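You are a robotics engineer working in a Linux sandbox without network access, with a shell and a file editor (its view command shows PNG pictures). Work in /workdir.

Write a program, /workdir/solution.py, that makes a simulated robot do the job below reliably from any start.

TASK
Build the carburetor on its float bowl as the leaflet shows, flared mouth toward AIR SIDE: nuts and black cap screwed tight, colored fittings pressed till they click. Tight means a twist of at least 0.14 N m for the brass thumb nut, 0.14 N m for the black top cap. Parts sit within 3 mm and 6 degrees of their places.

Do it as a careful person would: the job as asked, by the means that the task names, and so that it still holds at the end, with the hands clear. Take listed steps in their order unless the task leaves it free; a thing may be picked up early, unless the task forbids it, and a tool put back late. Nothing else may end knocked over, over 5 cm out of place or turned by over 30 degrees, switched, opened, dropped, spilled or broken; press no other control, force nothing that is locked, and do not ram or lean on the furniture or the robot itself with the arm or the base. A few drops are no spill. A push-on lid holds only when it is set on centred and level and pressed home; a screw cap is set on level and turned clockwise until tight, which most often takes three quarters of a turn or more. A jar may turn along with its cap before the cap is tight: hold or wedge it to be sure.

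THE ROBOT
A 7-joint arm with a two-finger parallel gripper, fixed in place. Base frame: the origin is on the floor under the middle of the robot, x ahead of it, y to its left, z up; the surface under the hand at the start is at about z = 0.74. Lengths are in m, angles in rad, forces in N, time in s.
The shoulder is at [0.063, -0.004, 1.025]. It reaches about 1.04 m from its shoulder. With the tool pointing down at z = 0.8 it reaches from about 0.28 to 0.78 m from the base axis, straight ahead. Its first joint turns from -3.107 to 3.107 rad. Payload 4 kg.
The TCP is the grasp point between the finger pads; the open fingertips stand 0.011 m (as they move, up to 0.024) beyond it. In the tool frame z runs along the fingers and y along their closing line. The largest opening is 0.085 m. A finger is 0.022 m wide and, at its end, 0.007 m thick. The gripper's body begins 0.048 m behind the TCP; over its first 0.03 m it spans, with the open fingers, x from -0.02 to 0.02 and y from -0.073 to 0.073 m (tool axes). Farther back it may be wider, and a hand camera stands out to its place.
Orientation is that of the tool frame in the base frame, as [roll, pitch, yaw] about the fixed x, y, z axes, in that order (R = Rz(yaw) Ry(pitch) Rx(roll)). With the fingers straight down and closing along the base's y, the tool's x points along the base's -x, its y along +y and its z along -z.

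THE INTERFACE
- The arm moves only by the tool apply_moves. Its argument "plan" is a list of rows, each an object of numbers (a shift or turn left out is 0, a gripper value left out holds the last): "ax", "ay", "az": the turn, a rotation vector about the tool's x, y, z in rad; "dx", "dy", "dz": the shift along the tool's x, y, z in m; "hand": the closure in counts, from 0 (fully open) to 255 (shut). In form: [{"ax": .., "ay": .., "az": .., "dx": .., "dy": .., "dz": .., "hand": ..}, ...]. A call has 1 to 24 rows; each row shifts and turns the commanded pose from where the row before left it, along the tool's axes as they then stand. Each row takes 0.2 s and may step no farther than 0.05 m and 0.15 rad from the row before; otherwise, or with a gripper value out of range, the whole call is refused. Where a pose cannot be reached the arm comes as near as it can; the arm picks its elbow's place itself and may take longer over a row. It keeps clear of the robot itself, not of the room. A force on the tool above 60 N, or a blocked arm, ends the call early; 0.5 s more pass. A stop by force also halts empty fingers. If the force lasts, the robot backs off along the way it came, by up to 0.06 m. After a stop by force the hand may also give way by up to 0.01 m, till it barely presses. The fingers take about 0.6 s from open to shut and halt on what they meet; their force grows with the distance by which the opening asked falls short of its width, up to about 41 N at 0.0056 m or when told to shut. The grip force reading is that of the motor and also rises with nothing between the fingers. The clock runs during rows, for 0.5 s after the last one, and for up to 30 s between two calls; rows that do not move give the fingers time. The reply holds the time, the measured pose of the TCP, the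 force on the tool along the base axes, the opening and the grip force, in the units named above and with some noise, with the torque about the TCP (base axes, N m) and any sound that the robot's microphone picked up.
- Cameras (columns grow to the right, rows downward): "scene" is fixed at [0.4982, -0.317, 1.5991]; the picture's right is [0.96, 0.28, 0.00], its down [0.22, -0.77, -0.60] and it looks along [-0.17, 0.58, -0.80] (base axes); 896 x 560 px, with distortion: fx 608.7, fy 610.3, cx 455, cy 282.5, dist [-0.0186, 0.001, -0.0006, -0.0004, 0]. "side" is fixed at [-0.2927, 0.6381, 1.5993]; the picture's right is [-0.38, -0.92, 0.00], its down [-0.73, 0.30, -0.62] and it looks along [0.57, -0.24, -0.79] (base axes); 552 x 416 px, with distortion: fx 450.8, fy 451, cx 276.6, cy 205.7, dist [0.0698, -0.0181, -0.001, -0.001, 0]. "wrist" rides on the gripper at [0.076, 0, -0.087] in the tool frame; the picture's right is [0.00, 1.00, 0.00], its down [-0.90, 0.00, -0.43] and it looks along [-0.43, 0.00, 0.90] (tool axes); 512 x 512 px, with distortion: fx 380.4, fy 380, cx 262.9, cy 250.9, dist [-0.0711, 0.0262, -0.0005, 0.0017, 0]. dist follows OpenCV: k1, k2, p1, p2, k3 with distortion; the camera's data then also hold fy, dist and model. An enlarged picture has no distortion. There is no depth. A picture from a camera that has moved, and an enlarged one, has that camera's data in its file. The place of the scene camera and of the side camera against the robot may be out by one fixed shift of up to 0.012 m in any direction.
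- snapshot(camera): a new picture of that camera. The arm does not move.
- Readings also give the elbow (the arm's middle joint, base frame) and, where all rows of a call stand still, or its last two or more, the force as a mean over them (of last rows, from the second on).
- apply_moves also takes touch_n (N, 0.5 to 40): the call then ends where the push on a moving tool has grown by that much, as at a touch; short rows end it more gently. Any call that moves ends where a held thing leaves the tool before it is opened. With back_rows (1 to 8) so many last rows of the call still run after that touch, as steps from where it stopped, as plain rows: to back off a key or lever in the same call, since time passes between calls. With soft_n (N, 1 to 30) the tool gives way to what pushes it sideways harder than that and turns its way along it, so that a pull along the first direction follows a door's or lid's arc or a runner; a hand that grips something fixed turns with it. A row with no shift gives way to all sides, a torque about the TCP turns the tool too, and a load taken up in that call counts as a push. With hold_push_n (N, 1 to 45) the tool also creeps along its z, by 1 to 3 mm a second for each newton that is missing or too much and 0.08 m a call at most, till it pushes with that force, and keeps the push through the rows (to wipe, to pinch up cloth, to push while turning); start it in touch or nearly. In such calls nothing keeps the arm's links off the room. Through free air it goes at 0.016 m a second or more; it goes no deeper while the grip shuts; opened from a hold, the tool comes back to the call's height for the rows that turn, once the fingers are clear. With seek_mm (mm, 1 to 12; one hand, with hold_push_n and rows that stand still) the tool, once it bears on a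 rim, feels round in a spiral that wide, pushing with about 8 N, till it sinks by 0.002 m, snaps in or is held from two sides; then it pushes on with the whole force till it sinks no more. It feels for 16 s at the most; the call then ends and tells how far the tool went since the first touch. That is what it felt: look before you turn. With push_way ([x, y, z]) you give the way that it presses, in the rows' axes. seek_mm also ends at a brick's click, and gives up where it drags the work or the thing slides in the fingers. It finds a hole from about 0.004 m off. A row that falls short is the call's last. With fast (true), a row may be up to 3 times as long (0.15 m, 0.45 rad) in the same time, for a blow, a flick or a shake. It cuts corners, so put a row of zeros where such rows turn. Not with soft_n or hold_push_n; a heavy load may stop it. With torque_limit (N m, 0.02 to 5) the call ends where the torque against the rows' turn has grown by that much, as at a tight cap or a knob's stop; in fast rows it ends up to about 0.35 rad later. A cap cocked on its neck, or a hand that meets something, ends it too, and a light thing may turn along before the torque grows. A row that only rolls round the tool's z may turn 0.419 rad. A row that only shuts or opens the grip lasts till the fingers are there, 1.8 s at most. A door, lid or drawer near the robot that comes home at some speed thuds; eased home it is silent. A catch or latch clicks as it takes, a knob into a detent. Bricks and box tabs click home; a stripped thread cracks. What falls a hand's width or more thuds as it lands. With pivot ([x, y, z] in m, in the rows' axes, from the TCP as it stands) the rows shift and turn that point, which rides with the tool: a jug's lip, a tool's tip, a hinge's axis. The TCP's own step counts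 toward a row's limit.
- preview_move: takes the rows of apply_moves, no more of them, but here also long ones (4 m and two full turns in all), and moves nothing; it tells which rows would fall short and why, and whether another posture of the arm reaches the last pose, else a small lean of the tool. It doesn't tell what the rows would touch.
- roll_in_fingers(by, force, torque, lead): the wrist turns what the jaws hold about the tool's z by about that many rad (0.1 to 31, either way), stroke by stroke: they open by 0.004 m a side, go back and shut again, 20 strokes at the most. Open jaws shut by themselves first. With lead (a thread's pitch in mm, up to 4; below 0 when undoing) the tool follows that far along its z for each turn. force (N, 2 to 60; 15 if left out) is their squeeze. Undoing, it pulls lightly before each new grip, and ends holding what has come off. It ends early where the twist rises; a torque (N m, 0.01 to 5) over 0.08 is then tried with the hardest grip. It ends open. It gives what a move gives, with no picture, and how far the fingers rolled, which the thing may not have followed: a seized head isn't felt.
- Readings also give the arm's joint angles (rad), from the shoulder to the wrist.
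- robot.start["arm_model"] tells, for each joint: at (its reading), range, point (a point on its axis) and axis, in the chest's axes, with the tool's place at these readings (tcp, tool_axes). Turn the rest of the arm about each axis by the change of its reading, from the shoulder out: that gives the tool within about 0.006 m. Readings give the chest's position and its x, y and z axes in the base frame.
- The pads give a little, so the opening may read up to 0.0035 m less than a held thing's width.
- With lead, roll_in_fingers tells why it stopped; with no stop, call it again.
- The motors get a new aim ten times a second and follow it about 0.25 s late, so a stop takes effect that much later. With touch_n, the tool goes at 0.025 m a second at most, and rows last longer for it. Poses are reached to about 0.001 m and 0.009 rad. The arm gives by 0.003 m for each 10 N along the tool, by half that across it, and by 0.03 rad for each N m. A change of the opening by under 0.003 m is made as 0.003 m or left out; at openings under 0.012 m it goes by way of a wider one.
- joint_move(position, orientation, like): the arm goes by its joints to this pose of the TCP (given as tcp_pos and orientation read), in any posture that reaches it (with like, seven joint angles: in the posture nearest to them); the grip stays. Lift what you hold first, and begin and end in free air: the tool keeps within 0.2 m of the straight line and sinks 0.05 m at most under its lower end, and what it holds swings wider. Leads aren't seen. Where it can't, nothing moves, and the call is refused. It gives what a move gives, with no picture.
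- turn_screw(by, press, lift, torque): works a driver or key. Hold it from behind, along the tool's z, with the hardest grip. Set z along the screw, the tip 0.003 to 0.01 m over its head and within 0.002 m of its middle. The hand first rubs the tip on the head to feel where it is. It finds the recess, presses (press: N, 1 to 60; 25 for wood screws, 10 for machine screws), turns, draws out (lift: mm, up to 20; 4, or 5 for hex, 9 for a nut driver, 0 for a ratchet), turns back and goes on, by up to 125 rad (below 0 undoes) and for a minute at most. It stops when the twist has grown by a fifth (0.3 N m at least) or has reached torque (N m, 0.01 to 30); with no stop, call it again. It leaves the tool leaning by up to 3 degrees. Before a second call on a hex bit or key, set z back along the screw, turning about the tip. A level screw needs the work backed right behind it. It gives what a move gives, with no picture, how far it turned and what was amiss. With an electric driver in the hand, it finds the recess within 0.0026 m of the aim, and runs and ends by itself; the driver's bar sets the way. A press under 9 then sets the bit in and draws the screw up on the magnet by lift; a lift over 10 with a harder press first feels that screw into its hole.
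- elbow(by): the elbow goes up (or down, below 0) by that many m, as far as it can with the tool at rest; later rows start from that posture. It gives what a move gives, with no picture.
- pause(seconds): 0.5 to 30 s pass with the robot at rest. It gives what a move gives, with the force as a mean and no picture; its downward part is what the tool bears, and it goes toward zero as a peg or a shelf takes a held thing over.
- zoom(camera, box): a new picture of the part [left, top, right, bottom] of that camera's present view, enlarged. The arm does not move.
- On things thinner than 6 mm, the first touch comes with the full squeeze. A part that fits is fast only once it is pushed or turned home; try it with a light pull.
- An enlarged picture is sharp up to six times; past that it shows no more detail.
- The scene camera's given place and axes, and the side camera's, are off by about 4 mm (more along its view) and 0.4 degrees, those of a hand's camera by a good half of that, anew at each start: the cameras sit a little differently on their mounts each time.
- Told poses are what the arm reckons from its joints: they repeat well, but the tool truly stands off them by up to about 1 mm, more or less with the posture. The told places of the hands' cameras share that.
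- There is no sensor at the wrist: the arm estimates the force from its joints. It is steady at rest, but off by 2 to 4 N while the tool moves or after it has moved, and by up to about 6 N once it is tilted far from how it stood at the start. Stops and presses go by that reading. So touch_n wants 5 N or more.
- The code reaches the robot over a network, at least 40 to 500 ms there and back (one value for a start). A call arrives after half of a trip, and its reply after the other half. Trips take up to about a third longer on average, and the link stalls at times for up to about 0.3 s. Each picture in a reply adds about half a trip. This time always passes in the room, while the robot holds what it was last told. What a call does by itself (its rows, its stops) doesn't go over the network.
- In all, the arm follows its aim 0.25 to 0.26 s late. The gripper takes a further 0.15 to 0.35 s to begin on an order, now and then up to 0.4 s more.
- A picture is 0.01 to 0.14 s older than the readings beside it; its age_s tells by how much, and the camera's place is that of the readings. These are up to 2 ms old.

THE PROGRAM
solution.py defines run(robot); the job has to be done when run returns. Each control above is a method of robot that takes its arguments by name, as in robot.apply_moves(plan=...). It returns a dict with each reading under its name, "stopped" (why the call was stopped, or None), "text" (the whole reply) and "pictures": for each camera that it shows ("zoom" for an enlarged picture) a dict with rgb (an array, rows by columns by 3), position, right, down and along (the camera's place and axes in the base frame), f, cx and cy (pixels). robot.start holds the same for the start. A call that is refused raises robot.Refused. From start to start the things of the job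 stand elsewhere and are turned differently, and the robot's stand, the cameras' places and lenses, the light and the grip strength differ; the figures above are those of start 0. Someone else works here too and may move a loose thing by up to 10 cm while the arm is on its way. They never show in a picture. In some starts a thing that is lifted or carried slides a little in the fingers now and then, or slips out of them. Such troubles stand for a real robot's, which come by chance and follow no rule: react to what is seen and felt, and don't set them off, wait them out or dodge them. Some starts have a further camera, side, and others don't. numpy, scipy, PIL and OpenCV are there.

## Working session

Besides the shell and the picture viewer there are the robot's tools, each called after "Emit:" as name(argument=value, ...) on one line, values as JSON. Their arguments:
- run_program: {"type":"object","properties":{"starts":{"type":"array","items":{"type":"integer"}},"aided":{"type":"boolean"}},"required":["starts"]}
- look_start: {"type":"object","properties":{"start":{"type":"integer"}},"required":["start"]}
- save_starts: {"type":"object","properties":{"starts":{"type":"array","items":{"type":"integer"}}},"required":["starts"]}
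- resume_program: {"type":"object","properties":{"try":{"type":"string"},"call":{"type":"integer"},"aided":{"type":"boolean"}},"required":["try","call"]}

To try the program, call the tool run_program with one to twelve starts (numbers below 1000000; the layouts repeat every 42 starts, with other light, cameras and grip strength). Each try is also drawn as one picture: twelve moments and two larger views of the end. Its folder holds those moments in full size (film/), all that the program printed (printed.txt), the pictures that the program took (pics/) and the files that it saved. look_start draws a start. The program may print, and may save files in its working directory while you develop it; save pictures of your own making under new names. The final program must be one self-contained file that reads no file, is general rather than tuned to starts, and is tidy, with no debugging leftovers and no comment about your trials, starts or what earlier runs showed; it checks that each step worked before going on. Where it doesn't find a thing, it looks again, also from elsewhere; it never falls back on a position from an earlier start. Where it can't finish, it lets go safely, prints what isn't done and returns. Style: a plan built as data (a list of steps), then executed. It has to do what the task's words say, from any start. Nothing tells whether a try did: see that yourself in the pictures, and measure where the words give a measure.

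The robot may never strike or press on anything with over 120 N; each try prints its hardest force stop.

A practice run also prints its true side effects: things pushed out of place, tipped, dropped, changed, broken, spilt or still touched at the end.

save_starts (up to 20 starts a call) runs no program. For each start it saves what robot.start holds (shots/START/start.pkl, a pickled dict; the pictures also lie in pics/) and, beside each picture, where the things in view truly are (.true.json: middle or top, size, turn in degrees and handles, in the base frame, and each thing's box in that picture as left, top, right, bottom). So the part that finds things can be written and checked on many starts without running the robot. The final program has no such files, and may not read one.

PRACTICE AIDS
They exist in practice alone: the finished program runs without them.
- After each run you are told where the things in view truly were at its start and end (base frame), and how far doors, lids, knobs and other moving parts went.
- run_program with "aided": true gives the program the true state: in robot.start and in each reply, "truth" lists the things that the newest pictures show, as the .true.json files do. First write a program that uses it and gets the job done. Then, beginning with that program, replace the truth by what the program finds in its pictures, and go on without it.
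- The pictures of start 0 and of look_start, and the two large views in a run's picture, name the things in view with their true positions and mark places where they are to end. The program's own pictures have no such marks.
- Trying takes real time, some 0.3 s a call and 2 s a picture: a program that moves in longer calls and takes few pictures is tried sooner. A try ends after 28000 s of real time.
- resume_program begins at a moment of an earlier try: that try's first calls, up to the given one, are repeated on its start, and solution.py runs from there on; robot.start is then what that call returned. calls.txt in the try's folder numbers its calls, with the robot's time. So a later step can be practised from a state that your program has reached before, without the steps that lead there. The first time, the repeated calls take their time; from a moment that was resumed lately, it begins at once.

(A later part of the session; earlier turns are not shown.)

```bash
cd /workdir; cat dev/src/50_scene.py dev/src/70_finder.py
```

```text
# ---------------------------------------------------------- what stands where

FARTHEST = 1.0


def grown(mask, pixels):
    size = 2 * max(int(round(pixels)), 1) + 1
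    return cv2.dilate(mask.astype(np.uint8), cv2.getStructuringElement(cv2.MORPH_ELLIPSE, (size, size))) > 0


def explained(view, things):
    """The pixels that show these things or the hand."""
    known = view.blind > 0
    for thing in things:
        shape, depth = thing.kind.shape, view.depth(thing.middle)
        if depth > 0.03 and (abs(view.pixels(thing.middle) - view.size / 2) < view.size / 2 + 2 * shape.reach * view.focal / depth).all():
            layer = view.draw(shape, thing.pose)
            known |= grown(layer > 0, 3 * MM * view.focal / depth) & np.any(
                [view.colours[colour] for colour in shape.colours if colour in view.colours], axis=0)
            if not any(colour in ("teak", "wood") for colour in shape.colours):
                known |= grown(layer > 0, 2 * MM * view.focal / depth)
    return known


class Outline:
    """Compares a kind's coloured outline with one spot of a picture."""

    def __init__(self, view, kind, point, play, others):
        self.shape = kind.shape
        radius = 1.15 * self.shape.reach + play
        count = int(np.clip(2 * radius / (0.8 * MM), 64, 160))
        self.view, self.pixel = view.patch(point, radius, count), 2 * radius / count
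        self.play = max(int(play / self.pixel), 1)
        self.free = ~explained(self.view, others)
        self.masks = {number + 1: self.view.colours[colour] & self.free
                      for number, colour in enumerate(self.shape.colours) if colour in self.view.colours}

    def match(self, T):
        """How well it matches at best near this pose (0 to 1), the share of it in sight, and the pixel of its middle."""
        def overlap(mask, stencil):
            inner = stencil[self.play:-self.play, self.play:-self.play]
            return cv2.matchTemplate(mask.astype(np.float32), inner.astype(np.float32), cv2.TM_CCORR)

        layer = self.view.draw(self.shape, T)
        inside = np.isin(layer, list(self.masks))
        rim = grown(inside, max(4 * MM, 0.15 * self.shape.reach) / self.pixel) & (layer == 0)
        hit = sum(overlap(mask, layer == number) for number, mask in self.masks.items())
        sight, whole = overlap(self.free, inside), inside.sum() + 1
        score = hit / (0.7 * sight + 0.3 * whole + overlap(np.any(list(self.masks.values()), axis=0), rim))
        row, column = np.unravel_index(score.argmax(), score.shape)
        return score[row, column], sight[row, column] / whole, self.view.pixels(put(T, self.shape.middle)) + (column, row) - self.play

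    def settle(self, T):
        """The score and the pose of the best match, with the thing shifted on its level."""
        score, _, pixel = self.match(T)
        middle = put(T, self.shape.middle)
        return score, shift(self.view.ground(pixel, middle[2]) - middle) @ T


def swung(T, shape, angle):
    """The pose turned about the upright through the shape's middle."""
    return about(put(T, shape.middle), Z, angle) @ T


class Scene:
    """The table, the things known on it, and points on whatever else stands there."""

    def __init__(self):
        self.table, self.things = 0.74, []
        self.top, self.clutter = np.zeros((0, 3)), np.zeros((0, 3))

    def the(self, kind):
        return next((thing for thing in self.things if thing.kind is kind), None)

    def others(self, thing):
        return [other for other in self.things if other is not thing]

    def hole(self, number):
        rack = self.the(RACK)
        return put(rack.pose, np.array([RACK_HOLES[number], 0, RACK_TOP]) * MM)

    def on_table(self, points, margin=0.0):
        planes = ConvexHull(self.top[:, :2]).equations
        return (points[..., :2] @ planes[:, :2].T + planes[:, 2]).max(-1) < -margin

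    def find_table(self, views):
        """Take the green cells of the table's level for its top; gives the top's tone in these views."""
        cells = grid(np.arange(-1.2, 1.2, 0.02), np.arange(-1.2, 1.2, 0.02), [self.table])
        green, tints = np.zeros(len(cells), bool), []
        for view in views:
            at = view.pixels(cells)
            tint = np.stack([view.sample(view.tint[..., k], at) for k in range(3)], 1)
            here = (tint[:, 0] < -0.05) & (tint[:, 1] < 0) & (tint[:, 2] > 3.8) & (view.sample(view.blind, at, 1) == 0)
            green |= here
            tints.append(tint[here])
        patches, count = ndimage.label(ndimage.binary_opening(green.reshape(120, 120)))
        if count == 0:
            raise Trouble("no table is in sight")
        top = cells[patches.ravel() == 1 + np.bincount(patches.ravel())[1:].argmax()]
        self.top = np.unique(np.vstack([self.top, top]), axis=0)
        return np.median(np.vstack(tints), axis=0)

    def seeds(self, view, kind, others):
        """Pixels amid blobs of the kind's colour that lie on the table, the likeliest first."""
        known = explained(view, others)
        mask = view.colours[kind.colour] & ~known
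        if kind is STAND:
            places = grid(*[np.arange(-FARTHEST, FARTHEST, 0.12)] * 2, [self.table + kind.shape.middle[2]])
            found = view.pixels(places[self.on_table(places, -0.05)])
            return found[view.sample(cv2.blur(mask.astype(np.float32), (15, 15)), found) > 0.5]
        pixel = view.depth(view.ground(view.size / 2, self.table)) / view.focal
        own = 1 + kind.shape.colours.index(kind.colour)
        sample = view.patch(view.ground(view.size / 2, self.table), kind.shape.reach * 1.5, 64)
        area = (sample.draw(kind.shape, shift(view.ground(view.size / 2, self.table)) @ kind.rests[0]) == own).mean()
        area *= (3 * kind.shape.reach / pixel) ** 2
        near, wide = (2 * int(n * kind.shape.reach / pixel) + 1 for n in (0.75, 1.5))
        amount = cv2.GaussianBlur(cv2.blur(mask.astype(np.float32), (near, near)), (0, 0), near / 6) * near ** 2
        ground = cv2.blur((view.colours["table"] | known & (view.blind == 0)).astype(np.float32), (wide + 8, wide + 8))
        peaks = (amount == cv2.dilate(amount, np.ones((near, near)))) & (amount > 0.08 * area) & (ground > 0.3)
        found = np.argwhere(peaks)[np.argsort(-np.minimum(amount[peaks] / area, 0.5) - ground[peaks]), ::-1]
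        places = view.ground(found, self.table + kind.shape.middle[2])
        return found[self.on_table(places, -0.01) & (norm(places[:, :2]) < FARTHEST)][:8]

    def poses_at(self, view, pixel, kind):
        """The rests that a thing can have with its middle at this pixel, and whether it is free to shift there."""
        poses = []
        for support in (0, CRADLE_TOP * MM) if kind is GASKET else (0,):
            for rest in kind.rests:
                middle = view.ground(pixel, self.table + support + put(rest, kind.shape.middle)[2])
                poses.append(shift((*middle[:2], self.table + support)) @ rest)
        for number in range(len(RACK_HOLES)) if kind.peg and self.the(RACK) else ():
            T = shift(self.hole(number) - kind.peg * MM * Z)
            head = put(T, kind.shape.middle * 1.4)
            if norm(view.ground(pixel, head[2]) - head) < 20 * MM:
                poses.append(T)
        return poses

    def match_at(self, view, pixel, kind, others):
        """The best pose for each way to rest at this pixel, as things with their scores."""
        shape, found = kind.shape, []
        for T in self.poses_at(view, pixel, kind):
            play = 4 * MM + (0 if kind.peg and T[2, 2] > 0.99 else 0.5 * shape.reach)
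            rounds = [np.arange(0, 180 if kind.sides == 2 else 360, 15), (-10, -5, 0, 5, 10), (-3, 0, 3)]
            for angles in [(0,)] if kind.sides == 0 and abs(T[2, 2]) > 0.99 else rounds:
                outline = Outline(view, kind, put(T, shape.middle), play, others)
                score, T = max((outline.settle(swung(T, shape, angle * DEG)) for angle in angles), key=lambda pair: pair[0])
                play = max(0.4 * play, 3 * MM)
            found.append(Thing(kind, T, score))
        return found

    def spot(self, kind, views, others):
        """Likely places of a thing of this kind, the best first."""
        found, tried = [], []
        seeds = [(view, pixel) for view in views for pixel in self.seeds(view, kind, others)]
        for view, pixel in sorted(seeds, key=lambda seed: norm(seed[1] - seed[0].size * (0.5, 0.4))):
            place = view.ground(pixel, self.table + kind.shape.middle[2])
            if sum(norm(place - earlier) < 0.6 * kind.shape.reach for earlier in tried) < 2:
                tried.append(place)
                found += [thing for thing in self.match_at(view, pixel, kind, others) if thing.score > 0.25]
        found = sorted(found, key=lambda thing: -thing.score)[:12]
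        for thing in found:
            thing.score = self.likeness(thing, views, others)
        return sorted(found, key=lambda thing: -thing.score)

    def likeness(self, thing, views, others):
        """How well the views that show its place agree with a thing (0 to 1)."""
        total, weights = 0, 0.1
        for view in views:
            if view.depth(thing.middle) > 0.05 and (abs(view.pixels(thing.middle) / view.size - 0.5) < 0.5).all():
                score, sight, _ = Outline(view, thing.kind, thing.middle, 3 * MM, others).match(thing.pose)
                total, weights = total + sight ** 2 * score, weights + sight ** 2
        return total / weights

    def find_stand(self, views, steady):
        """A leaflet stand whose edges show in the steady views and which covers no bare table, or None."""
        found = []
        for guess in self.spot(STAND, views, self.things)[:6:2]:
            for aside, angle in ((0, 0), (80, 0), (-80, 0), (0, 15), (0, -15)):
                T, met = fit(STAND.shape, guess.pose @ shift(aside * MM * X) @ turned(Z, angle * DEG), steady,
                             (30, 30, 0, 0, 0, 5), reaches=(30, 30, 20, 20, 10, 10, 5, 3, 2))
                bare = np.concatenate([view.colours["no paper"][(view.draw(STAND.shape, T) > 0) & (view.blind == 0)] for view in steady])
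                found.append(Thing(STAND, T, met - 10 * bare.sum() / (len(bare) + 1), False))
        return max((stand for stand in found if stand.score > 0.45), key=lambda stand: stand.score, default=None)

    def carve(self, views):
        """Keep as clutter the space over the table that no view shows to be free."""
        cell = 10 * MM
        low, high = self.top.min(0), self.top.max(0)
        axes = np.arange(low[0], high[0], cell), np.arange(low[1], high[1], cell), self.table + np.arange(cell / 2, 0.34, cell)
        points = grid(*axes)
        left = np.flatnonzero(np.repeat(self.on_table(points[::len(axes[2])], 0.02), len(axes[2])))
        for view, doubt in views:
            free = view.colours["table"] & (view.blind == 0)
            for thing in self.things:
                free |= grown(view.draw(thing.kind.shape, thing.pose), doubt * view.focal / max(view.depth(thing.middle), 0.2))
            free = cv2.morphologyEx(free.astype(np.uint8), cv2.MORPH_CLOSE, np.ones((2, 2))) & (view.blind == 0)
            room = view.sample(cv2.distanceTransform(free, cv2.DIST_L2, 3), view.pixels(points[left]))
            left = left[room * view.depth(points[left]) / view.focal < doubt]
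        solid = np.zeros([len(axis) for axis in axes], bool)
        solid.flat[left] = True
        solid = np.logical_and.accumulate(solid, axis=2)
        self.clutter = points[(solid & ~ndimage.binary_erosion(solid)).ravel()]


# ------------------------------------------------------------ finding things

SURVEY = [(0, 0), (-25, 0), (-50, 0), (-40, 1), (-15, 1), (15, 1), (40, 1), (50, 0), (25, 0)]
SURE, LIKELY = 0.5, 0.35
SEARCH_ORDER = [GASKET, BODY, CAP, FLOAT, BOOT, CHOKE, INLET, NUT, VENT, NEEDLE, SPRING, SLIDE]


def ball(point, radius):
    return point + radius * np.vstack([np.eye(3), -np.eye(3)])


class Lost(Trouble):
    """A part is not where it was."""


class Hopeless(Trouble):
    """Trying again would not help."""


class Finder:
    """Moves the hand about and keeps the scene up to date."""

    def __init__(self, robot):
        self.robot, self.arm, self.scene = robot, Arm(robot), Scene()
        self.camera, self.planner = Camera(self.arm), Planner(self.arm, self.scene)
        self.held, self.hold, self.grip, self.heading = None, None, 0.0, 0.0

    # ---- moving

    def hand(self):
        """The hand's shape, with what it holds."""
        hand = Shape()
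        hand.blocks = list(hand_shape(round(max(self.arm.width, self.arm.opening), 3)).blocks)
        if self.held:
            shape = self.held.kind.shape
            for corners in [corners for corners, _ in shape.solids] if shape.reach > 0.04 else [shape.corners]:
                corners = put(inv(self.hold), corners) / MM
                hand.block(None, corners.min(0), corners.max(0))
        return hand

    def moved(self, stopped):
        """Check a move through free air."""
        if self.held:
            self.held.pose = self.arm.tool @ inv(self.hold)
            if self.arm.width < self.grip - 5 * MM:
                part, self.held = self.held, None
                raise Lost(f"the {part.kind.name} slipped out of the fingers")
        if stopped:
            raise Trouble(f"the arm was stopped: {stopped}")

    def travel(self, goal):
        for T in self.planner.route(goal, self.hand(), self.held):
            self.moved(self.arm.go(T))

    # ---- looking

    def screens(self, thing):
        return [(other.kind.shape, other.pose) for other in self.scene.others(thing)
                if norm(other.middle - thing.middle) < 0.1 + other.kind.shape.reach]

    def views_of(self, points, count, distance):
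        """Enlarged pictures of the points, from sides that differ."""
        middle, space, hand = points.mean(0), Space(self.scene), self.hand()
        choices = list(product(np.arange(-150, 151, 30) * DEG, (-0.2, 0, 0.2, 0.445, 0.7, 0.95), (0, 0.05, 0.12)))
        tools = np.array([self.camera.gaze(middle, self.arm.outward(middle) + turn, lean, distance + more) for turn, lean, more in choices])
        rays = (tools @ self.camera.mount)[:, :3, 2]
        cost = self.arm.solve(tools)[1] + 4 * np.array(choices)[:, 2] + 0.5 * abs(between(rays, -Z) - 0.45)
        round_about = space.points - middle
        round_about = round_about[(norm(round_about) > norm(points - middle).max() + 3 * MM) & (norm(round_about) < distance)]
        cost += [3 * (norm(np.cross(round_about[round_about @ ray < 0], ray)) < 12 * MM).any() for ray in rays]
        views, fresh = [], 1 - 0.1 * between(tools[:, :3, 0], self.arm.tool[:3, 0])
        while len(views) < count and np.isfinite(cost.min()):
            k = (cost - fresh).argmin()
            cost[k] = np.inf
            if not space.clear([tools[k]], hand, 0.015):
                continue
            self.travel(tools[k])
            views.append(self.camera.look(points))
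            apart = between(rays, rays[k]) + 0.3 * between(tools[:, :3, 0], tools[k, :3, 0])
            fresh = apart if len(views) == 1 else np.minimum(fresh, apart)
        return views

    def sweep(self, aside=0.0):
        """Pictures of the whole table from high above."""
        views = []
        for turn, far in SURVEY:
            heading = self.heading + (turn + aside) * DEG
            T = self.camera.gaze(level(heading) * (0.55 + 0.25 * far) + self.scene.table * Z, heading, 0.445 + 0.3 * far, 0.5 + 0.05 * far)
            if self.scene.things:
                self.travel(T)
            else:
                self.moved(self.arm.go(T))
            views.append(self.camera.look())
        self.camera.tone = self.scene.find_table(views)
        for view in views:
            view.tone = self.camera.tone
        return views

    def fixed_views(self):
        views = [View(self.robot.snapshot(camera=name)["pictures"][name]) for name in self.robot.start["pictures"] if name != "wrist"]
        for view in views:
            view.tone = self.scene.find_table([view])
        return views

    def measure(self, thing, views, slack=4, reaches=(4, 3, 2, 1.5, 1, 0.7, 0.5)):
        """Fit a thing at rest to the views; gives the share of its edges that were met."""
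        upright = thing.kind.sides == 0 and abs(thing.pose[2, 2]) > 0.9
        tilt = 1.2 * bool(upright and thing.kind.peg)
        thing.pose, met = fit(thing.kind.shape, thing.pose, views, (slack, slack, 0.4, tilt, tilt, 0 if upright else 2.5 * slack),
                              screens=self.screens(thing), reaches=reaches)
        return met

    def add(self, kind, views):
        found = self.scene.spot(kind, views, self.scene.things)
        if not found:
            return None
        self.scene.things.append(found[0])
        self.measure(found[0], views, reaches=(4, 3, 2, 1.5))
        if kind is GASKET and found[0].pose[2, 3] > self.scene.table + 7 * MM and not self.scene.the(CRADLE):
            self.scene.things.append(Thing(CRADLE, raised(found[0].pose, -CRADLE_TOP * MM), loose=False))
        return found[0]

    def calibrate(self, bowl):
        """Measure the bowl, the table's height and the camera's error together; then see which side has the label."""
        views = self.views_of(bowl.corners, 7, 0.25)
        bowl.pose, met = fit(BOWL.shape, bowl.pose, views, (5, 5, 3, 0, 0, 3), mount=self.camera.error,
                             reaches=(6, 5, 4, 3, 2, 1.5, 1, 1, 0.7, 0.5, 0.5))
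        if met < 0.6:
            raise Trouble("the float bowl could not be measured")
        self.scene.table = bowl.pose[2, 3]
        shades = []
        for T in (bowl.pose, bowl.pose @ turned(Z, np.pi)):
            label, wood = (put(T, grid(xs, [-45], np.arange(7, 16, 2)) * MM) for xs in (np.arange(-28, 29), np.r_[-70:-40, 40:70]))
            facing = [view for view in views if unit(view.pose[:3, 3] - label.mean(0)) @ T[:3, 1] < -0.08]
            shade = [np.median(view.sample(view.tint[..., 2], view.pixels(label))) - np.median(view.sample(view.tint[..., 2], view.pixels(wood))) for view in facing]
            shades.append(np.median(shade) if shade else -0.3)
        if shades[1] < shades[0]:
            bowl.pose = bowl.pose @ turned(Z, np.pi)
        self.note("shades", shades)

    def note(self, *words):
        pass

    def survey(self):
        scene = self.scene
        for name, picture in self.robot.start["pictures"].items():
            if name != "wrist":
                scene.find_table([View(picture)])
        self.heading = heading_of(scene.top[norm(scene.top[:, :2]) < 0.9].mean(0))
        self.arm.slide(raised(self.arm.aim, 0.05))
        views = self.sweep()
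        fixed = self.fixed_views()
        bowl = self.add(BOWL, views)
        if not bowl:
            raise Trouble("the float bowl was not found")
        bowl.loose = False
        scene.carve([(view, 6 * MM) for view in views] + [(view, 20 * MM) for view in fixed])
        self.calibrate(bowl)
        for view in views:
            view.pose = view.told @ twist(self.camera.error)
        for _ in range(2):
            scene.things += filter(None, [scene.find_stand(views + fixed, views)])
        rack = self.add(RACK, views)
        if rack:
            rack.loose = False
            if rack.pose[:3, 0] @ bowl.pose[:3, 0] < 0:
                rack.pose = rack.pose @ turned(Z, np.pi)
        for kind in SEARCH_ORDER:
            for _ in range(sum(step.kind is kind for step in PLAN)):
                self.add(kind, views)
        scene.carve([(view, 6 * MM) for view in views] + [(view, 20 * MM) for view in fixed])

    def examine(self, thing):
        """Look at a loose part closely and mend its pose and its score; tells whether it is surely there."""
        kind, others = thing.kind, self.scene.others(thing)
        views = self.views_of(ball(thing.middle, kind.shape.reach + 8 * MM), 2, 0.18 + kind.shape.reach)
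        if not views:
            thing.score = 0
            return False
        poses = [thing.pose] + [guess.pose for guess in self.scene.match_at(views[0], views[0].pixels(thing.middle), kind, others)]
        poses += [swung(T, kind.shape, np.pi) for T in poses if kind.sides == 1 or kind.sides == 0 and abs(T[2, 2]) < 0.9]
        scores = []
        for T in poses:
            thing.pose = T
            met = self.measure(thing, views)
            shows_hole = kind is FLOAT and abs(T[2, 2]) > 0.9  # on its side, a float has the same outline
            scores.append((met * self.scene.likeness(thing, views, others) * (1 + 0.09 * shows_hole), met, thing.pose))
        thing.score, _, thing.pose = max(scores, key=lambda entry: entry[0])
        self.note("examine", kind.name, [(round(float(s), 2), round(float(m), 2), round(T[2, 2], 1)) for s, m, T in scores])
        return thing.score > SURE

    def candidates(self, kind):
        """Places where a loose part of this kind may be: where it was, round about there, and all over the table."""
        scene, tried = self.scene, []
        known = max((thing for thing in scene.things if thing.kind is kind and thing.loose), key=lambda thing: thing.score, default=None)
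        looks = [partial(self.sweep, aside) for aside in (0, 12, -12)]
        if known:
            looks.insert(0, partial(self.views_of, ball(np.r_[known.middle[:2], scene.table], 0.15), 2, 0.33))
            scene.things.remove(known)
            yield known
        for look in looks:
            new = (thing for thing in scene.spot(kind, look(), scene.things)
                   if thing.score > 0.15 and all(norm(thing.middle - place) > 0.015 for place in tried))
            for thing in islice(new, 3):
                tried.append(thing.middle)
                yield thing

    def find(self, kind):
        """A loose part of this kind, measured from close by."""
        scene, seen = self.scene, []
        for thing in self.candidates(kind):
            seen.append(thing)
            scene.things.append(thing)
            sure = self.examine(thing)
            scene.things.remove(thing)
            if sure:
                break
        best = max(seen, key=lambda thing: thing.score, default=None)
        if not best or best.score < LIKELY:
            raise Hopeless(f"the {kind.name} was not found")
        scene.things.append(best)
        scene.clutter = scene.clutter[norm(scene.clutter - best.middle) > kind.shape.reach + 0.02]
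        return best

    def confirm(self, thing):
        """Measure a part once more from where the hand is; gives the share of its edges that were met."""
        view, before = self.camera.look(thing.corners), thing.pose
        met = self.measure(thing, [view], 1.5, (2, 1.5, 1, 0.7, 0.5))
        self.note("confirm", round(float(met), 2), (thing.middle - put(before, thing.kind.shape.middle)) / MM)
        if met < 0.4:
            thing.pose = before
            raise Lost(f"the {thing.kind.name} is no longer at its place")
        return met
```

```bash
cd /workdir; cat dev/src/80_builder.py
```

```text
# ------------------------------------------------------------------ the work

TOUCH, HARDEST_PRESS, TIGHT = 6, 50, 0.14
SEATED = np.array([3 * MM, 6 * DEG, 5.5 * DEG])
FEELING_ROUND = np.vstack([np.zeros((2, 3)), 1.2 * MM * circle(Z, 5), 2.4 * MM * circle(Z, 8)])


class Builder(Finder):
    """Carries out the steps of the plan."""

    def __init__(self, robot):
        super().__init__(robot)
        self.gripped, self.plainness = None, 1.0

    def measure_hold(self, view):
        """Measure how the held part sits in the fingers, in which it may have slid down or swung."""
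        part, across = self.held, view.tool[:3, 1]
        down = unit(across[2] * across - Z)
        axes, pads = np.c_[np.cross(across, down), across, down], put(view.tool, (fingertip(self.grip) - 5 * MM) * Z)
        expected = view.tool @ inv(self.gripped)
        spins = part.kind is BODY
        part.pose, met = fit(part.kind.shape, expected, [view], (0.6, 0.5, 2, 0.5, 1.2, 0.5 + 2 * spins), axes)
        needed = max(met + 0.15, 0.8 * self.plainness)
        slips = product((0, 3, 7, 12), (0, -8, 8, -20, 20), (0, -5, 5) if spins else (0,))
        for slid, angle, turn in slips if met < 0.8 * self.plainness else ():
            guess = shift(slid * MM * down) @ about(pads, across, angle * DEG) @ expected @ turned(Z, turn * DEG)
            T, share = fit(part.kind.shape, guess, [view], (1.5, 0.5, 3, 1, 6, 1 + 2 * spins), axes)
            if share - 0.004 * abs(angle) > needed:
                part.pose, met, needed = T, share, share
        self.hold = inv(part.pose) @ view.tool
        change = untwist(inv(expected) @ part.pose)
        self.note("hold", round(float(met), 2), untwist(inv(view.tool) @ part.pose @ self.gripped) / np.repeat((MM, DEG), 3))
        if norm(change[:3]) > 2 * MM or norm(change[3:]) > 3 * DEG:
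            self.gripped = self.hold

    def pick(self, thing, grasp):
        arm = self.arm
        arm.jaws(grasp.width + SPARE)
        self.travel(backed(thing.pose @ grasp.pose, HOVER))
        self.confirm(thing)
        self.moved(arm.slide(backed(thing.pose @ grasp.pose, 0.6 * HOVER)))
        for _ in range(2):
            if not arm.slide(thing.pose @ grasp.pose, 3 * MM, touch_n=TOUCH):
                break
        self.plainness = self.confirm(thing)
        off = put(inv(arm.tool), thing.middle) - put(inv(grasp.pose), thing.kind.shape.middle)
        self.note("off", off / MM)
        if norm(off) > 4 * MM:
            raise Lost(f"the fingers did not get round the {thing.kind.name}")
        arm.jaws(grasp.width - grasp.give - thing.kind.squeeze * MM)
        if not -grasp.give - 5 * MM < arm.width - grasp.width < 5 * MM:
            arm.jaws(grasp.width + SPARE)
            raise Lost(f"the fingers missed the {thing.kind.name}")
        self.held, self.grip = thing, arm.width
        self.hold = self.gripped = shift(grasp.pose[:3, :3] @ (off * (-1, 0, -1))) @ grasp.pose
        for T in self.planner.way_out(thing, arm.aim):
            self.moved(arm.slide(T, 6 * MM))
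        self.measure_hold(self.camera.look(thing.corners))

    def line_up(self, place):
        """Bring the held part just over its place; gives its pose there, and how far over that it is to be let go."""
        part, space = self.held, Space(self.scene, self.held)
        ways = (self.planner.delivery(replace(place, drop=place.drop + more * MM), self.hold, self.grip, space, margin * MM)
                for margin, more in ((2, 0), (0.8, 0), (0.8, 2), (0, 2)))
        seat, height = next(filter(None, ways), (None, None))
        if seat is None:
            raise Trouble(f"there is no room to put the {part.kind.name} in its place")
        self.travel(raised(seat @ self.hold, place.entry + 15 * MM))
        planned = seat
        for gap in (4 * MM, 2 * MM):
            view = self.camera.look(np.vstack([part.corners, ball(seat[:3, 3] + place.entry * Z, 30 * MM)]))
            self.measure_hold(view)
            if place.onto:
                known = place.onto.pose
                met = self.measure(place.onto, [view], 0.6, (1.5, 1, 0.7, 0.5))
                seat, place.onto.pose = place.onto.pose @ inv(known) @ planned, known
                self.note("onto", round(float(met), 2), (seat - planned)[:3, 3] / MM)
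            self.moved(self.arm.slide(raised(seat @ self.hold, place.entry + gap), 5 * MM))
        return seat, height

    def over(self, seat):
        """How far the held part is over its seat."""
        return (self.arm.tool @ inv(self.hold) - seat)[2, 3]

    def lower(self, place):
        """Bring the held part down into its place, feeling round for it if it catches; gives its pose there."""
        arm = self.arm
        seat, height = self.line_up(place)
        for aside in FEELING_ROUND:
            self.moved(arm.slide(shift(aside) @ raised(seat @ self.hold, self.over(seat))) if aside.any() else None)
            for push in (TOUCH, 2 * TOUCH):
                arm.slide(shift(aside) @ raised(seat @ self.hold, height or -2 * MM), 1.5 * MM, touch_n=push)
                self.moved(None)
                self.note("over", self.over(seat) / MM)
                if self.over(seat) < max(height, place.stop) + 2.5 * MM:
                    return seat
            self.moved(arm.slide(raised(arm.aim, 4 * MM)))
            self.measure_hold(self.camera.look(self.held.corners))
            self.moved(arm.slide(raised(seat @ self.hold, self.over(seat))))
        raise Trouble(f"the {self.held.kind.name} does not go into its place")

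    def let_go(self, T):
        arm, part = self.arm, self.held
        arm.jaws(self.grip + 8 * MM)
        part.pose, part.score, self.held = T, 1, None
        self.moved(arm.slide(backed(arm.aim, 45 * MM), 8 * MM))

    def set_aside(self):
        """Put the held part down on a free spot of the table, at rest if it can be, else as it hangs in the fingers."""
        arm, part, shape = self.arm, self.held, self.held.kind.shape
        self.moved(arm.slide(raised(arm.aim, 0.07)))
        spots, space = self.planner.free_spots(part, 0.55), Space(self.scene, part)
        places = [Place(shift(spot) @ AROUND @ rest, drop=MM) for rest, spot in product(part.kind.rests, spots)]
        for spot in spots:
            T = pose(pointing(arm.outward(spot))) @ inv(self.hold)
            low = min(lowest(shape, T), lowest(hand_shape(self.grip + 7 * MM), T @ self.hold) - MM)
            places.append(Place((shift(spot - np.r_[put(T, shape.middle)[:2], low]) @ T)[None], drop=MM))
        for place in places:
            if self.planner.delivery(place, self.hold, self.grip, space, MM):
                return self.let_go(self.lower(place))

    def press(self, part):
        """Push a fitting home with the tips of the shut fingers, harder and harder till it clicks."""
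        arm = self.arm
        arm.jaws(0)
        T = self.planner.fingertips_on(part)
        self.travel(raised(T, 15 * MM))
        idle = arm.force[2]
        arm.slide(raised(T, -3 * MM), 1.5 * MM, touch_n=TOUCH)
        for _ in range(16):
            push, off = arm.force[2] - idle, (arm.tool - T)[:3, 3]
            self.note("pressed", off / MM, arm.force, arm.sounds)
            if self.clicked() or push > HARDEST_PRESS or norm(off[:2]) > 3 * MM or off[2] < -4 * MM:
                break
            if arm.follow([shift((*-off[:2], -3.5 * MM)) @ arm.aim]):
                break
        self.moved(arm.follow(straight(arm.aim, T, 8 * MM) + straight(T, raised(T, 45 * MM), 15 * MM)))
        return self.clicked() or push > HARDEST_PRESS

    def clicked(self):
        return any(word in str(self.arm.sounds) for word in ("snap", "click"))

    def let_twist(self):
        """Turn on a little, open the fingers and turn on again; gives the torque that went with the grip."""
        arm, torques = self.arm, []
        for number, angle in enumerate((10, 3, 3, 1, 1, 1)):
            if number == 3:
                arm.jaws(self.grip + 7 * MM)
            arm.follow([arm.aim @ turned(Z, angle * DEG)])
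            torques.append(arm.torque[2])
        self.note("twist", np.mean(torques[:3]) - np.mean(torques[3:]), np.array(torques) * 100)
        return np.mean(torques[:3]) - np.mean(torques[3:])

    def screw(self, seat, pitch):
        """Turn the held part home, stroke by stroke, till the twist has been felt three times; tells whether it was."""
        arm, part, hold, space = self.arm, self.held, self.hold, Space(self.scene, self.held)
        grip = part.kind.grips[0]
        deep = pose(pointing(0), ((grip.zone[1] - grip.bite - 1) * MM + fingertip(self.grip)) * Z)
        arc = self.planner.arc(seat @ hold, self.grip, space, 2 * MM)[1] - 5 * DEG
        start, full_arc = self.planner.arc(seat @ deep, self.grip, space, 2 * MM)
        first = height = self.over(seat)
        felt = []
        while True:
            nearly_home = height < pitch * arc / (2 * np.pi) + 0.5 * MM
            angle = arc - 19 * DEG * nearly_home
            starting, height = height > first - MM, max(height - pitch * angle / (2 * np.pi), 0)
            low = raised(seat, height - (1.5 if starting else 0.4) * MM)
            turns = np.linspace(0, angle, 2 + int(angle / (0.14 if starting else 0.3)))
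            arm.follow([low @ turned(Z, -turn) @ hold for turn in turns], torque_limit=0.4)
            if nearly_home:
                felt.append(self.let_twist() > TIGHT + 0.01)
                if sum(felt[-4:]) == 3 or len(felt) == 30:
                    return sum(felt) >= 3
            else:
                arm.jaws(self.grip + 7 * MM)
            hold, arc = inv(seat) @ start, full_arc - 5 * DEG
            arm.roll_back(raised(seat, height) @ hold)
            arm.jaws(self.grip - part.kind.squeeze * MM if len(felt) < 10 else 0)
            self.moved(None)

    def square_up(self, part, seat):
        """Push on a float's inner face with the edges of both fingertips, which turns it square on its pin."""
        arm, opening, lean = self.arm, 20 * MM, 32 * DEG
        out = unit((seat - self.scene.the(BOWL).pose)[:3, 3] * (1, 1, 0))
        along, across = -np.cos(lean) * Z - np.sin(lean) * out, np.cos(lean) * out - np.sin(lean) * Z
        edge = seat[:3, 3] + (FLOAT.shape.top - 3 * MM) * Z - 15.5 * MM * out
        point = edge - fingertip(opening) * along - 11 * MM * across
        space = Space(self.scene, part)
        tools = [pose(np.c_[x, np.cross(along, x), along], point) for x in (across, -across)]
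        tools = [T for T in tools if space.clear([raised(T, 8 * MM), raised(T, 35 * MM)], hand_shape(opening), 2 * MM) and arm.reaches(T)[0]]
        if tools:
            T = tools[arm.solve(tools)[1].argmin()]
            arm.jaws(opening)
            self.travel(raised(T, 35 * MM))
            self.moved(arm.slide(raised(T, 6 * MM)))
            arm.slide(T, MM, touch_n=1.5 * TOUCH)
            arm.slide(shift(4 * MM * out) @ arm.aim, 0.7 * MM, touch_n=1.5 * TOUCH)
            self.note("squared", (arm.tool - T)[:3, 3] @ out / MM, (arm.tool - T)[2, 3] / MM, arm.force)
            self.moved(arm.follow([raised(T, MM), raised(T, 8 * MM), raised(T, 35 * MM)]))

    def inspect(self, part, seat, count):
        """Measure a part that should be on its seat, in so many further views.

        Gives how far its top is off, how far it leans and how far it is turned, or inf if it does not show there.
        """
        kind, top = part.kind, shift(part.kind.shape.top * Z)
        views = [self.camera.look(part.corners)] + (self.views_of(part.corners, count, 0.18 + kind.shape.reach) if count else [])
        play = 0.7 if len(views) == 1 else 2
        fits = [fit(kind.shape, raised(seat, height * MM) @ turned(Z, turn * DEG), views,
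                    (play, play, 3, 2 * play, 2 * play, 6 * bool(kind.sides)), screens=self.screens(part)) + (height,)
                for height, turn in product((0, 4, 8, 14, 20), (0, -7, 7) if kind is FLOAT else (0,))]
        part.pose, met, _ = max(fits, key=lambda entry: entry[1] - 0.005 * entry[2])
        off = untwist(inv(seat @ top) @ part.pose @ top)
        self.note("check", round(float(met), 2), off / np.repeat((MM, DEG), 3))
        return np.array([norm(off[:3]), norm(off[3:5]), abs(off[5])]) if met > 0.5 else np.full(3, np.inf)

    def mount(self, step, place):
        """Put the held part in its place and fasten it; tells whether it then sits there."""
        part, fast = self.held, False
        self.arm.sounds.clear()
        seat = self.lower(place)
        if step.way == "screw":
            fast = self.screw(seat, step.pitch * MM)
        self.let_go(seat)
        if step.way == "press":
            fast = self.clicked() or self.press(part) or self.press(part)
        allowed = 2 * SEATED if fast else SEATED
        off = self.inspect(part, seat, 2 * (step.kind in (FLOAT, BODY)))
        for _ in range(3 * (step.way == "square")):
            if off[0] < 2 * allowed[0] and off[2] > 2.5 * DEG:
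                self.square_up(part, seat)
                off = self.inspect(part, seat, 2)
        if (off > allowed).any():
            part.pose = seat
            off = self.inspect(part, seat, 3)
        if (off > allowed).any():
            return False
        part.pose, part.loose = part.pose if step.kind is BODY else seat, False
        if step.way in ("screw", "press") and not fast:
            print(f"Not sure that this is fast: {step.name}")
        return True

    def do(self, step):
        """Bring a part to its seat, by way of other places if it has to be taken anew; after trouble, begin again."""
        part, troubles = None, 0
        for _ in range(16):
            try:
                part = part or self.find(step.kind)
                move = self.planner.next_move(part, step)
                if not move:
                    raise (Hopeless if troubles > 1 else Trouble)(f"there is no room to take the {step.kind.name}")
                grasp, place = move
                self.note("grasp", grasp.key, grasp.give)
                self.pick(part, grasp)
                if not place.onto or place.onto.kind is not step.onto:
                    self.let_go(self.lower(place))
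                    part = None if grasp.give else part
                elif self.mount(step, place):
                    return
                else:
                    raise Trouble(f"the {step.kind.name} does not sit in its place")
            except Hopeless:
                raise
            except Trouble as trouble:
                print(f"{step.name}: {trouble}")
                self.note("trouble", trouble)
                part, troubles = None, troubles + 1
                if troubles == 8:
                    break
                self.free_hand()
        raise Trouble(f"the {step.kind.name} could not be mounted")

    def free_hand(self):
        """Put down what the hand holds, and draw it back."""
        with suppress(Trouble):
            if self.held:
                self.set_aside()
        self.arm.slide(backed(self.arm.aim, 45 * MM), 10 * MM)

    def stand_clear(self):
        self.free_hand()
        with suppress(Trouble):
            self.travel(pose(pointing(self.heading), 0.42 * level(self.heading) + (self.scene.table + 0.33) * Z))


def run(robot):
    builder, left = Builder(robot), list(PLAN)
    try:
        builder.survey()
        while left:
            builder.do(left[0])
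            print(f"Done: {left.pop(0).name}")
    except (Trouble, robot.Refused) as trouble:
        print(f"Stopped: {trouble}. Not done: {'; '.join(step.name for step in left)}.")
    builder.stand_clear()
```

```bash
cd /workdir; cat dev/src/60_planner.py
```

```text
# ------------------------------------------------------- grasps and free ways

HOVER, SPARE = 65 * MM, 11 * MM
MARGINS = (5 * MM, 2.5 * MM, 0.8 * MM)
AROUND = np.array([turned(Z, k * 15 * DEG) for k in range(24)])


def raised(T, height):
    return shift(height * Z) @ T


def backed(T, distance):
    return T @ shift(-distance * Z)


def lowest(shape, T):
    return put(T, shape.corners)[:, 2].min()


class Space:
    """What the hand has to keep clear of."""

    def __init__(self, scene, without=None):
        self.table = scene.table
        skins = [put(thing.pose, thing.kind.shape.skin) for thing in scene.others(without)]
        self.points = np.vstack([scene.clutter, *skins]).astype(np.float32)

    def gap(self, T, hand, enough):
        """The least distance between the hand at this pose and the things, up to enough."""
        corners = put(T, hand.corners)
        low, high = (corners.min(0) - enough).astype(np.float32), (corners.max(0) + enough).astype(np.float32)
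        near = self.points[self.points[:, 2] > low[2]]
        for k in (0, 1):
            near = near[(near[:, k] > low[k]) & (near[:, k] < high[k])]
        near = put(inv(T), near)
        near = near[((near > hand.corners.min(0) - enough) & (near < hand.corners.max(0) + enough)).all(1)]
        for low, high, _ in hand.blocks if len(near) else ():
            enough = min(enough, norm(np.maximum(np.maximum(low - near, near - high), 0)).min())
        return enough

    def clear(self, poses, hand, margin):
        return all(lowest(hand, T) > self.table + 0.8 * MM and self.gap(T, hand, margin) >= margin for T in poses)


@dataclass
class Grasp:
    """The tool's pose in a part's frame. Grasps with the same key differ by a turn about a round part's axis only.

    give: how much narrower the part can get by turning between the shutting fingers.
    """
    pose: np.ndarray
    width: float
    lean: float = 0
    cost: float = 0
    key: tuple = ()
    give: float = 0


@cache
def grasps_of(kind):
    grasps = []
    for grip in kind.grips:
        first, last = grip.zone
        stretch = np.linspace(first, last, 41)
        lines = [level(k * 15 * DEG) for k in range(24)] if grip.across is None else [grip.across, -grip.across]
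        for lean, height, past in product(range(-180, 180, 15), np.arange(first - 5, last + 6, 1.5), (-2.5, -1.2, 0, 2.5, 4, 6)):
            sin, cos = np.sin(lean * DEG), np.cos(lean * DEG)
            if past and abs(sin) < 0.6:
                continue
            behind_tip, aside = (stretch - height) * cos + past, (stretch - height) * sin
            covered = (behind_tip > 1.2) & (behind_tip < 36) & (abs(aside) < 10)
            bite = covered.mean() * (last - first)
            if bite < 0.5 * grip.bite or bite > grip.bite + 12:
                continue
            cost = 1.5 * max(1 - bite / grip.bite, 0) + 0.03 * max(bite - grip.bite, 0) + 0.3 * (grip is not kind.grips[0])
            cost += 0.5 * max(1 - behind_tip[covered].mean() / 4, 0)
            if abs(sin) > 0.6:
                cost += 0.02 * abs(stretch[covered].mean() - np.clip(kind.shape.middle[2] / MM, first, last))
            for number, line in enumerate(lines):
                along = sin * np.cross(line, Z) - cos * Z
                point = height * MM * Z + (past * MM - fingertip(grip.width * MM)) * along
                key = (grip.width, lean, height, past, number if kind.sides == 1 else 0)
                grasps.append(Grasp(pose(np.c_[np.cross(line, along), line, along], point), grip.width * MM, abs(lean), cost, key))
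    length = 2 * kind.shape.middle[2]
    for along, line, past in product(AROUND[:, :3, 0], (Z, -Z), (0, 2, 4, 6)) if kind.sides == 0 else ():
        point = length / 2 * Z + (past * MM - fingertip(length)) * along
        grasps.append(Grasp(pose(np.c_[np.cross(line, along), line, along], point), length, 90, 1.4 - 0.15 * past, ("ends", past, line[2])))
    return grasps


def squared(thing):
    """The same thing in the frame that suits planning: the upper end up if both are alike, y level if it is round."""
    T, kind = thing.pose, thing.kind
    if kind.reversible and T[2, 2] < -0.3:
        T = reversed_pose(kind, T)
    if kind.sides == 0 and abs(T[2, 2]) < 0.9:
        side = unit(np.cross(Z, T[:3, 2]))
        T = pose(np.c_[np.cross(side, T[:3, 2]), side, T[:3, 2]], T[:3, 3])
    return T


def reversed_pose(kind, T):
    return T @ shift(2 * kind.shape.middle[2] * Z) @ turned(X, np.pi)


@dataclass
class Place:
    """Poses that would all do for a part; the rest is as in Step, but in m."""
    poses: np.ndarray
    entry: float = 0
    stop: float = 0
    drop: float = 0
    lean: float = 180
    screwed: bool = False
    onto: Thing = None


class Planner:
    def __init__(self, arm, scene):
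        self.arm, self.scene = arm, scene

    def seat(self, step):
        onto = self.scene.the(step.onto)
        poses = onto.pose @ shift(np.array(step.seat) * MM) @ AROUND[::24 // (step.kind.sides or 24)]
        return Place(poses, step.entry * MM, step.stop * MM, step.drop * MM, step.lean, step.way == "screw", onto)

    def free_spots(self, thing, reach):
        """Roomy spots on the table at about this reach, the best first."""
        spots = self.scene.top[self.scene.on_table(self.scene.top, 0.06)]
        off = abs(norm((spots - self.arm.shoulder)[:, :2]) - reach)
        spots, off = spots[off < 0.13], off[off < 0.13]
        room = cKDTree(Space(self.scene, thing).points[:, :2]).query(spots[:, :2])[0]
        order = np.argsort(0.3 * off + 0.03 * norm(spots - thing.middle) - np.minimum(room, 0.11))
        chosen = []
        for spot, free in zip(spots[order], room[order]):
            if free > thing.kind.shape.reach + 0.015 and all(norm(spot - other) > 0.08 for other in chosen):
                chosen.append(np.r_[spot[:2], self.scene.table])
        return chosen[:4]

    def leads_on(self, thing, T, places):
        """Whether a part at this pose could be taken on to one of the places with room to spare."""
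        present, thing.pose = thing.pose, T
        onward = self.grasp(thing, places, MARGINS[:1])
        thing.pose = present
        return onward is not None

    def upright_places(self, thing, seat):
        """Places to stand a part up from which it can go to its seat, the best first."""
        kind, rack, places = thing.kind, self.scene.the(RACK), []
        for number in (1, 2, 3) if 0 < kind.peg < 20 else (0,) if kind.peg else ():
            hole = self.scene.hole(number)
            if all(norm((other.middle - hole)[:2]) > 15 * MM for other in self.scene.things if other is not rack):
                places.append(Place(shift(hole - kind.peg * MM * Z) @ AROUND, kind.peg * MM, drop=0.5 * kind.peg * MM, onto=rack))
        for spot in self.free_spots(thing, 0.52) if UPRIGHT in kind.tilts else ():
            facing = shift(spot) @ turned(Z, self.arm.outward(spot)) @ AROUND @ kind.rests[0]
            places += [Place(facing, drop=MM)] if kind.sides == 0 else [Place(T[None]) for T in facing[::6]]
        return (place for place in places if self.leads_on(thing, place.poses[0], [seat]))

    def lying_places(self, thing, seat):
        """Places to lay a part down from which it can go to its seat or be stood up."""
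        rests = [rest for rest in thing.kind.rests if abs(rest[2, 2]) < 0.5]
        for rest, spot, aside in product(rests, self.free_spots(thing, 0.6), (0, -45, 45, -90, 90)):
            T = shift(spot) @ turned(Z, self.arm.outward(spot) + np.pi + aside * DEG - heading_of(rest[:3, 2])) @ rest
            if self.leads_on(thing, T, chain([seat], self.upright_places(thing, seat))):
                yield Place(T @ AROUND if thing.kind.sides == 0 else T[None], drop=MM)

    def next_move(self, thing, step):
        """The grasp and the place for a part's next move toward its seat, or None."""
        seat = self.seat(step)
        for margins in (MARGINS[:2], MARGINS[2:]):
            for places in ([seat], islice(self.upright_places(thing, seat), 4), islice(self.lying_places(thing, seat), 4)):
                if move := self.grasp(thing, places, margins):
                    return move
            if move := self.pinch(thing, margins[-1]):
                return move
        return None

    def arc(self, T, width, space, margin, rise=0.0):
        """The longest free turn of the hand about its own axis here: its first pose and its angle."""
        middle = T @ turned(Z, self.arm.solve(T)[0][0, 6])
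        angles = np.arange(-150, 151, 10) * DEG
        hand = releasing_shape(width)
        poses = [middle @ turned(Z, angle) for angle in angles]
        free = [reached and space.clear([P], hand, margin) and self.arm.reaches(raised(P, rise))[0]
                for P, reached in zip(poses, self.arm.reaches(poses))]
        runs = [run for run, in ndimage.find_objects(ndimage.label(free)[0])]
        if not runs:
            return T, 0
        run = max(runs, key=lambda run: run.stop - run.start)
        return poses[run.start], angles[run.stop - 1] - angles[run.start]

    def delivery(self, place, hold, width, space, margin):
        """The part's pose at a place for this hold (the tool in the part's frame), and how far over it the hand stays clear."""
        tools = place.poses @ hold
        over = np.array([raised(T, place.entry + 15 * MM) for T in tools])
        cost = self.arm.solve(tools)[1] + self.arm.solve(over)[1] + np.where(tools[:, 2, 2] < -0.3, 0, np.inf)
        hand = releasing_shape(width)
        if place.screwed and np.isfinite(cost.min()):
            first, angle = self.arc(tools[cost.argmin()], width, space, margin, place.entry + 15 * MM)
            return (first @ inv(hold), 0) if angle > 35 * DEG else None
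        for k in np.argsort(cost)[:np.isfinite(cost).sum()]:
            if space.clear([raised(tools[k], place.drop), over[k], backed(over[k], 30 * MM)], hand, margin):
                height = place.drop
                while height > 0 and space.clear([raised(tools[k], max(height - MM, 0))], hand, min(margin, 1.5 * MM)):
                    height = max(height - MM, 0)
                return place.poses[k], height
        return None

    def fingertips_on(self, part):
        """The tool's pose at which the shut fingers stand on top of a part, with most room round them."""
        space, top = Space(self.scene, part), put(part.pose, part.kind.shape.top * Z)
        tools = np.array([pose(pointing(heading), top + fingertip(0) * Z) @ shift(aside * MM * Y)
                          for heading, aside in product(np.arange(0, 360, 15) * DEG, (0, -3, 3))])
        room = np.array([space.gap(raised(T, -2 * MM), hand_shape(0), 4 * MM) for T in tools])
        cost = self.arm.solve(tools)[1] + 0.1 * between(tools[:, :3, 0], self.arm.tool[:3, 0]) + (0.4 * norm(tools[:, :2, 3] - top[:2]) - room) / MM
        return tools[cost.argmin()]

    def way_out(self, thing, T):
        """The tool's poses that take a gripped part off its rest."""
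        racked = thing.kind.peg and thing.pose[2, 2] > 0.9
        up = raised(T, (thing.kind.peg * bool(racked) + 10) * MM)
        return [up, backed(up, 35 * MM)]

    def grasp(self, thing, places, margins=MARGINS):
        """The best grasp with which a part can be taken and brought to one of the places, and that place; or None."""
        frames = [squared(thing)]
        if thing.kind.reversible and abs(frames[0][2, 2]) < 0.3:
            frames.append(squared(Thing(thing.kind, reversed_pose(thing.kind, frames[0]))))
        options = [(frame, grasp) for frame in frames for grasp in grasps_of(thing.kind)]
        tools = np.array([frame @ grasp.pose for frame, grasp in options])
        kept = np.flatnonzero((tools[:, 2, 2] < -0.4) & (abs(tools[:, 2, 1]) < 0.52))
        tools, lean = tools[kept], np.arccos(-tools[kept, 2, 2].clip(-1, 1))
        cost = np.array([options[k][1].cost for k in kept]) + 0.5 * lean ** 2 + 0.3 * (lean > 0.1) + 2.5 * abs(tools[:, 2, 1])
        cost += self.arm.solve(tools)[1]
        cost[~self.arm.reaches(tools @ shift(-HOVER * Z))] = np.inf
        for width in {grasp.width for _, grasp in options}:
            tips = np.vstack([hand_shape(width).corners, hand_shape(width + SPARE).corners])
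            low = (tools[:, 2, :3] @ tips.T).min(1) + tools[:, 2, 3] < self.scene.table + 0.8 * MM
            cost[low & np.array([options[k][1].width == width for k in kept])] = np.inf
        around, without = Space(self.scene), Space(self.scene, thing)

        @cache
        def takes(k, margin):
            width = options[kept[k]][1].width
            out, hand = self.way_out(thing, tools[k]), hand_shape(width + SPARE)
            return (without.clear([backed(tools[k], back * HOVER) for back in (0, 0.25, 0.6, 1)] + out, hand, margin)
                    and self.arm.reaches(out).all() and around.clear([tools[k]], hand, 0.8 * MM))

        order = np.argsort(cost)[:np.isfinite(cost).sum()]
        for place in places if any(takes(k, margins[-1]) for k in order) else ():
            for margin in margins:
                delivered = {}
                for k in order:
                    frame, grasp = options[kept[k]]
                    if grasp.lean > place.lean or delivered.get(grasp.key) is False or not takes(k, margin):
                        continue
                    delivered[grasp.key] = self.delivery(place, grasp.pose, grasp.width, without, min(margin, 2 * MM)) is not None
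                    if delivered[grasp.key]:
                        thing.pose = frame
                        return grasp, place
        return None

    def pinch(self, thing, margin):
        """Any grasp that will lift a hemmed-in part off the table, and a place for it in the open; or None."""
        around, without, table = Space(self.scene), Space(self.scene, thing), self.scene.table
        middle, corners, narrowest = thing.middle, thing.corners, min(grip.width for grip in thing.kind.grips) * MM
        if corners[:, 2].min() > table + 3 * MM or norm((without.points - middle)[:, :2]).min() > 0.07:
            return None
        grasps = []
        for heading, lean, roll, aside in product(range(0, 360, 15), (0, -15, 15, -30, 30), (0, -10, 10), (0, -4, 4, -8, 8)):
            axes = pointing(heading * DEG, lean * DEG) @ spin(X, roll * DEG)
            span = (corners - middle) @ axes[:, 1]
            width = round(np.ptp(span), 3)
            if width + SPARE > WIDEST:
                continue
            tools = (pose(axes, middle + axes @ (aside * MM, span.min() + width / 2, past * MM - fingertip(width))) for past in (5, 3, 1))
            for T in islice((T for T in tools if lowest(hand_shape(width + SPARE), T) > table + 1.5 * MM), 1):
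                cost = 0.1 * abs(aside) + 0.01 * abs(lean) + 0.03 * abs(roll) + 0.05 * (T[2, 3] - table) / MM
                grasps.append(Grasp(inv(thing.pose) @ T, width, cost=cost, give=max(width - narrowest, 0)))
        turns = np.array([swung(thing.pose, thing.kind.shape, k * 15 * DEG) for k in range(24)])
        places = [Place(shift((spot - middle) * (1, 1, 0)) @ turns, drop=MM) for spot in self.free_spots(thing, 0.55)]
        for room, grasp in product((2 * margin, margin), sorted(grasps, key=lambda grasp: grasp.cost)):
            T, hand = thing.pose @ grasp.pose, hand_shape(grasp.width + SPARE)
            way = [backed(T, back * HOVER) for back in (0, 0.25, 0.6, 1)] + self.way_out(thing, T)
            if without.clear(way, hand, room) and around.clear([T], hand, 0.8 * MM) and self.arm.reaches(way).all():
                for place in places:
                    if self.delivery(place, grasp.pose, grasp.width, without, 2 * MM):
                        return grasp, place
        return None

    def route(self, goal, hand, held):
        """Poses to go by, joint by joint, so as to come to the goal without touching anything."""
        arm, space = self.arm, Space(self.scene, held)
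        ends = [space.gap(T, hand, 0.03) for T in (arm.aim, goal)]

        def lifted(T, height, radius):
            T = raised(T, max(self.scene.table + height - lowest(hand, T), 0))
            inward = -level(arm.outward(T[:3, 3]))
            T = shift(inward * max(norm((T[:3, 3] - arm.shoulder)[:2]) - radius, 0)) @ T
            return next((P for P in (shift(inward * k * 0.02) @ T for k in range(20)) if arm.reaches(P)[0]), T)

        def passes(way, margin):
            joints, costs = arm.solve([arm.aim] + way)
            if not np.isfinite(costs[1:]).all():
                return False
            for a, b in zip(joints, joints[1:]):
                for t in np.linspace(0, 1, 3 + int(abs(b - a) @ (40, 40, 0, 30, 15, 15, 7)))[1:]:
                    T = arm.forward(a + (b - a) * t)
                    near = [0.6 * gap + 0.15 * norm((T - end)[:3, 3]) for gap, end in zip(ends, (arm.aim, goal))]
                    if not space.clear([T], hand, min(margin, *near)):
                        return False
            return True

        short = norm((goal - arm.aim)[:2, 3]) < 0.1 or min(lowest(hand, arm.aim), lowest(hand, goal)) > self.scene.table + 0.09
        ways = [[goal]] if short else []
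        for height, radius in ((0.1, 1), (0.16, 1), (0.16, 0.45), (0.22, 1), (0.22, 0.45), (0.36, 1), (0.36, 0.45)):
            way = [lifted(arm.aim, height, radius), lifted(goal, height, radius), goal]
            ways.append([T for T, same in zip(way, (arm.aim, goal, None)) if same is None or norm((T - same)[:3, 3]) > 5 * MM])
        for margin, way in product((0.02, 0.008, 0.002), ways):
            if passes(way, margin):
                return way
        raise Trouble("no free way for the hand")
```

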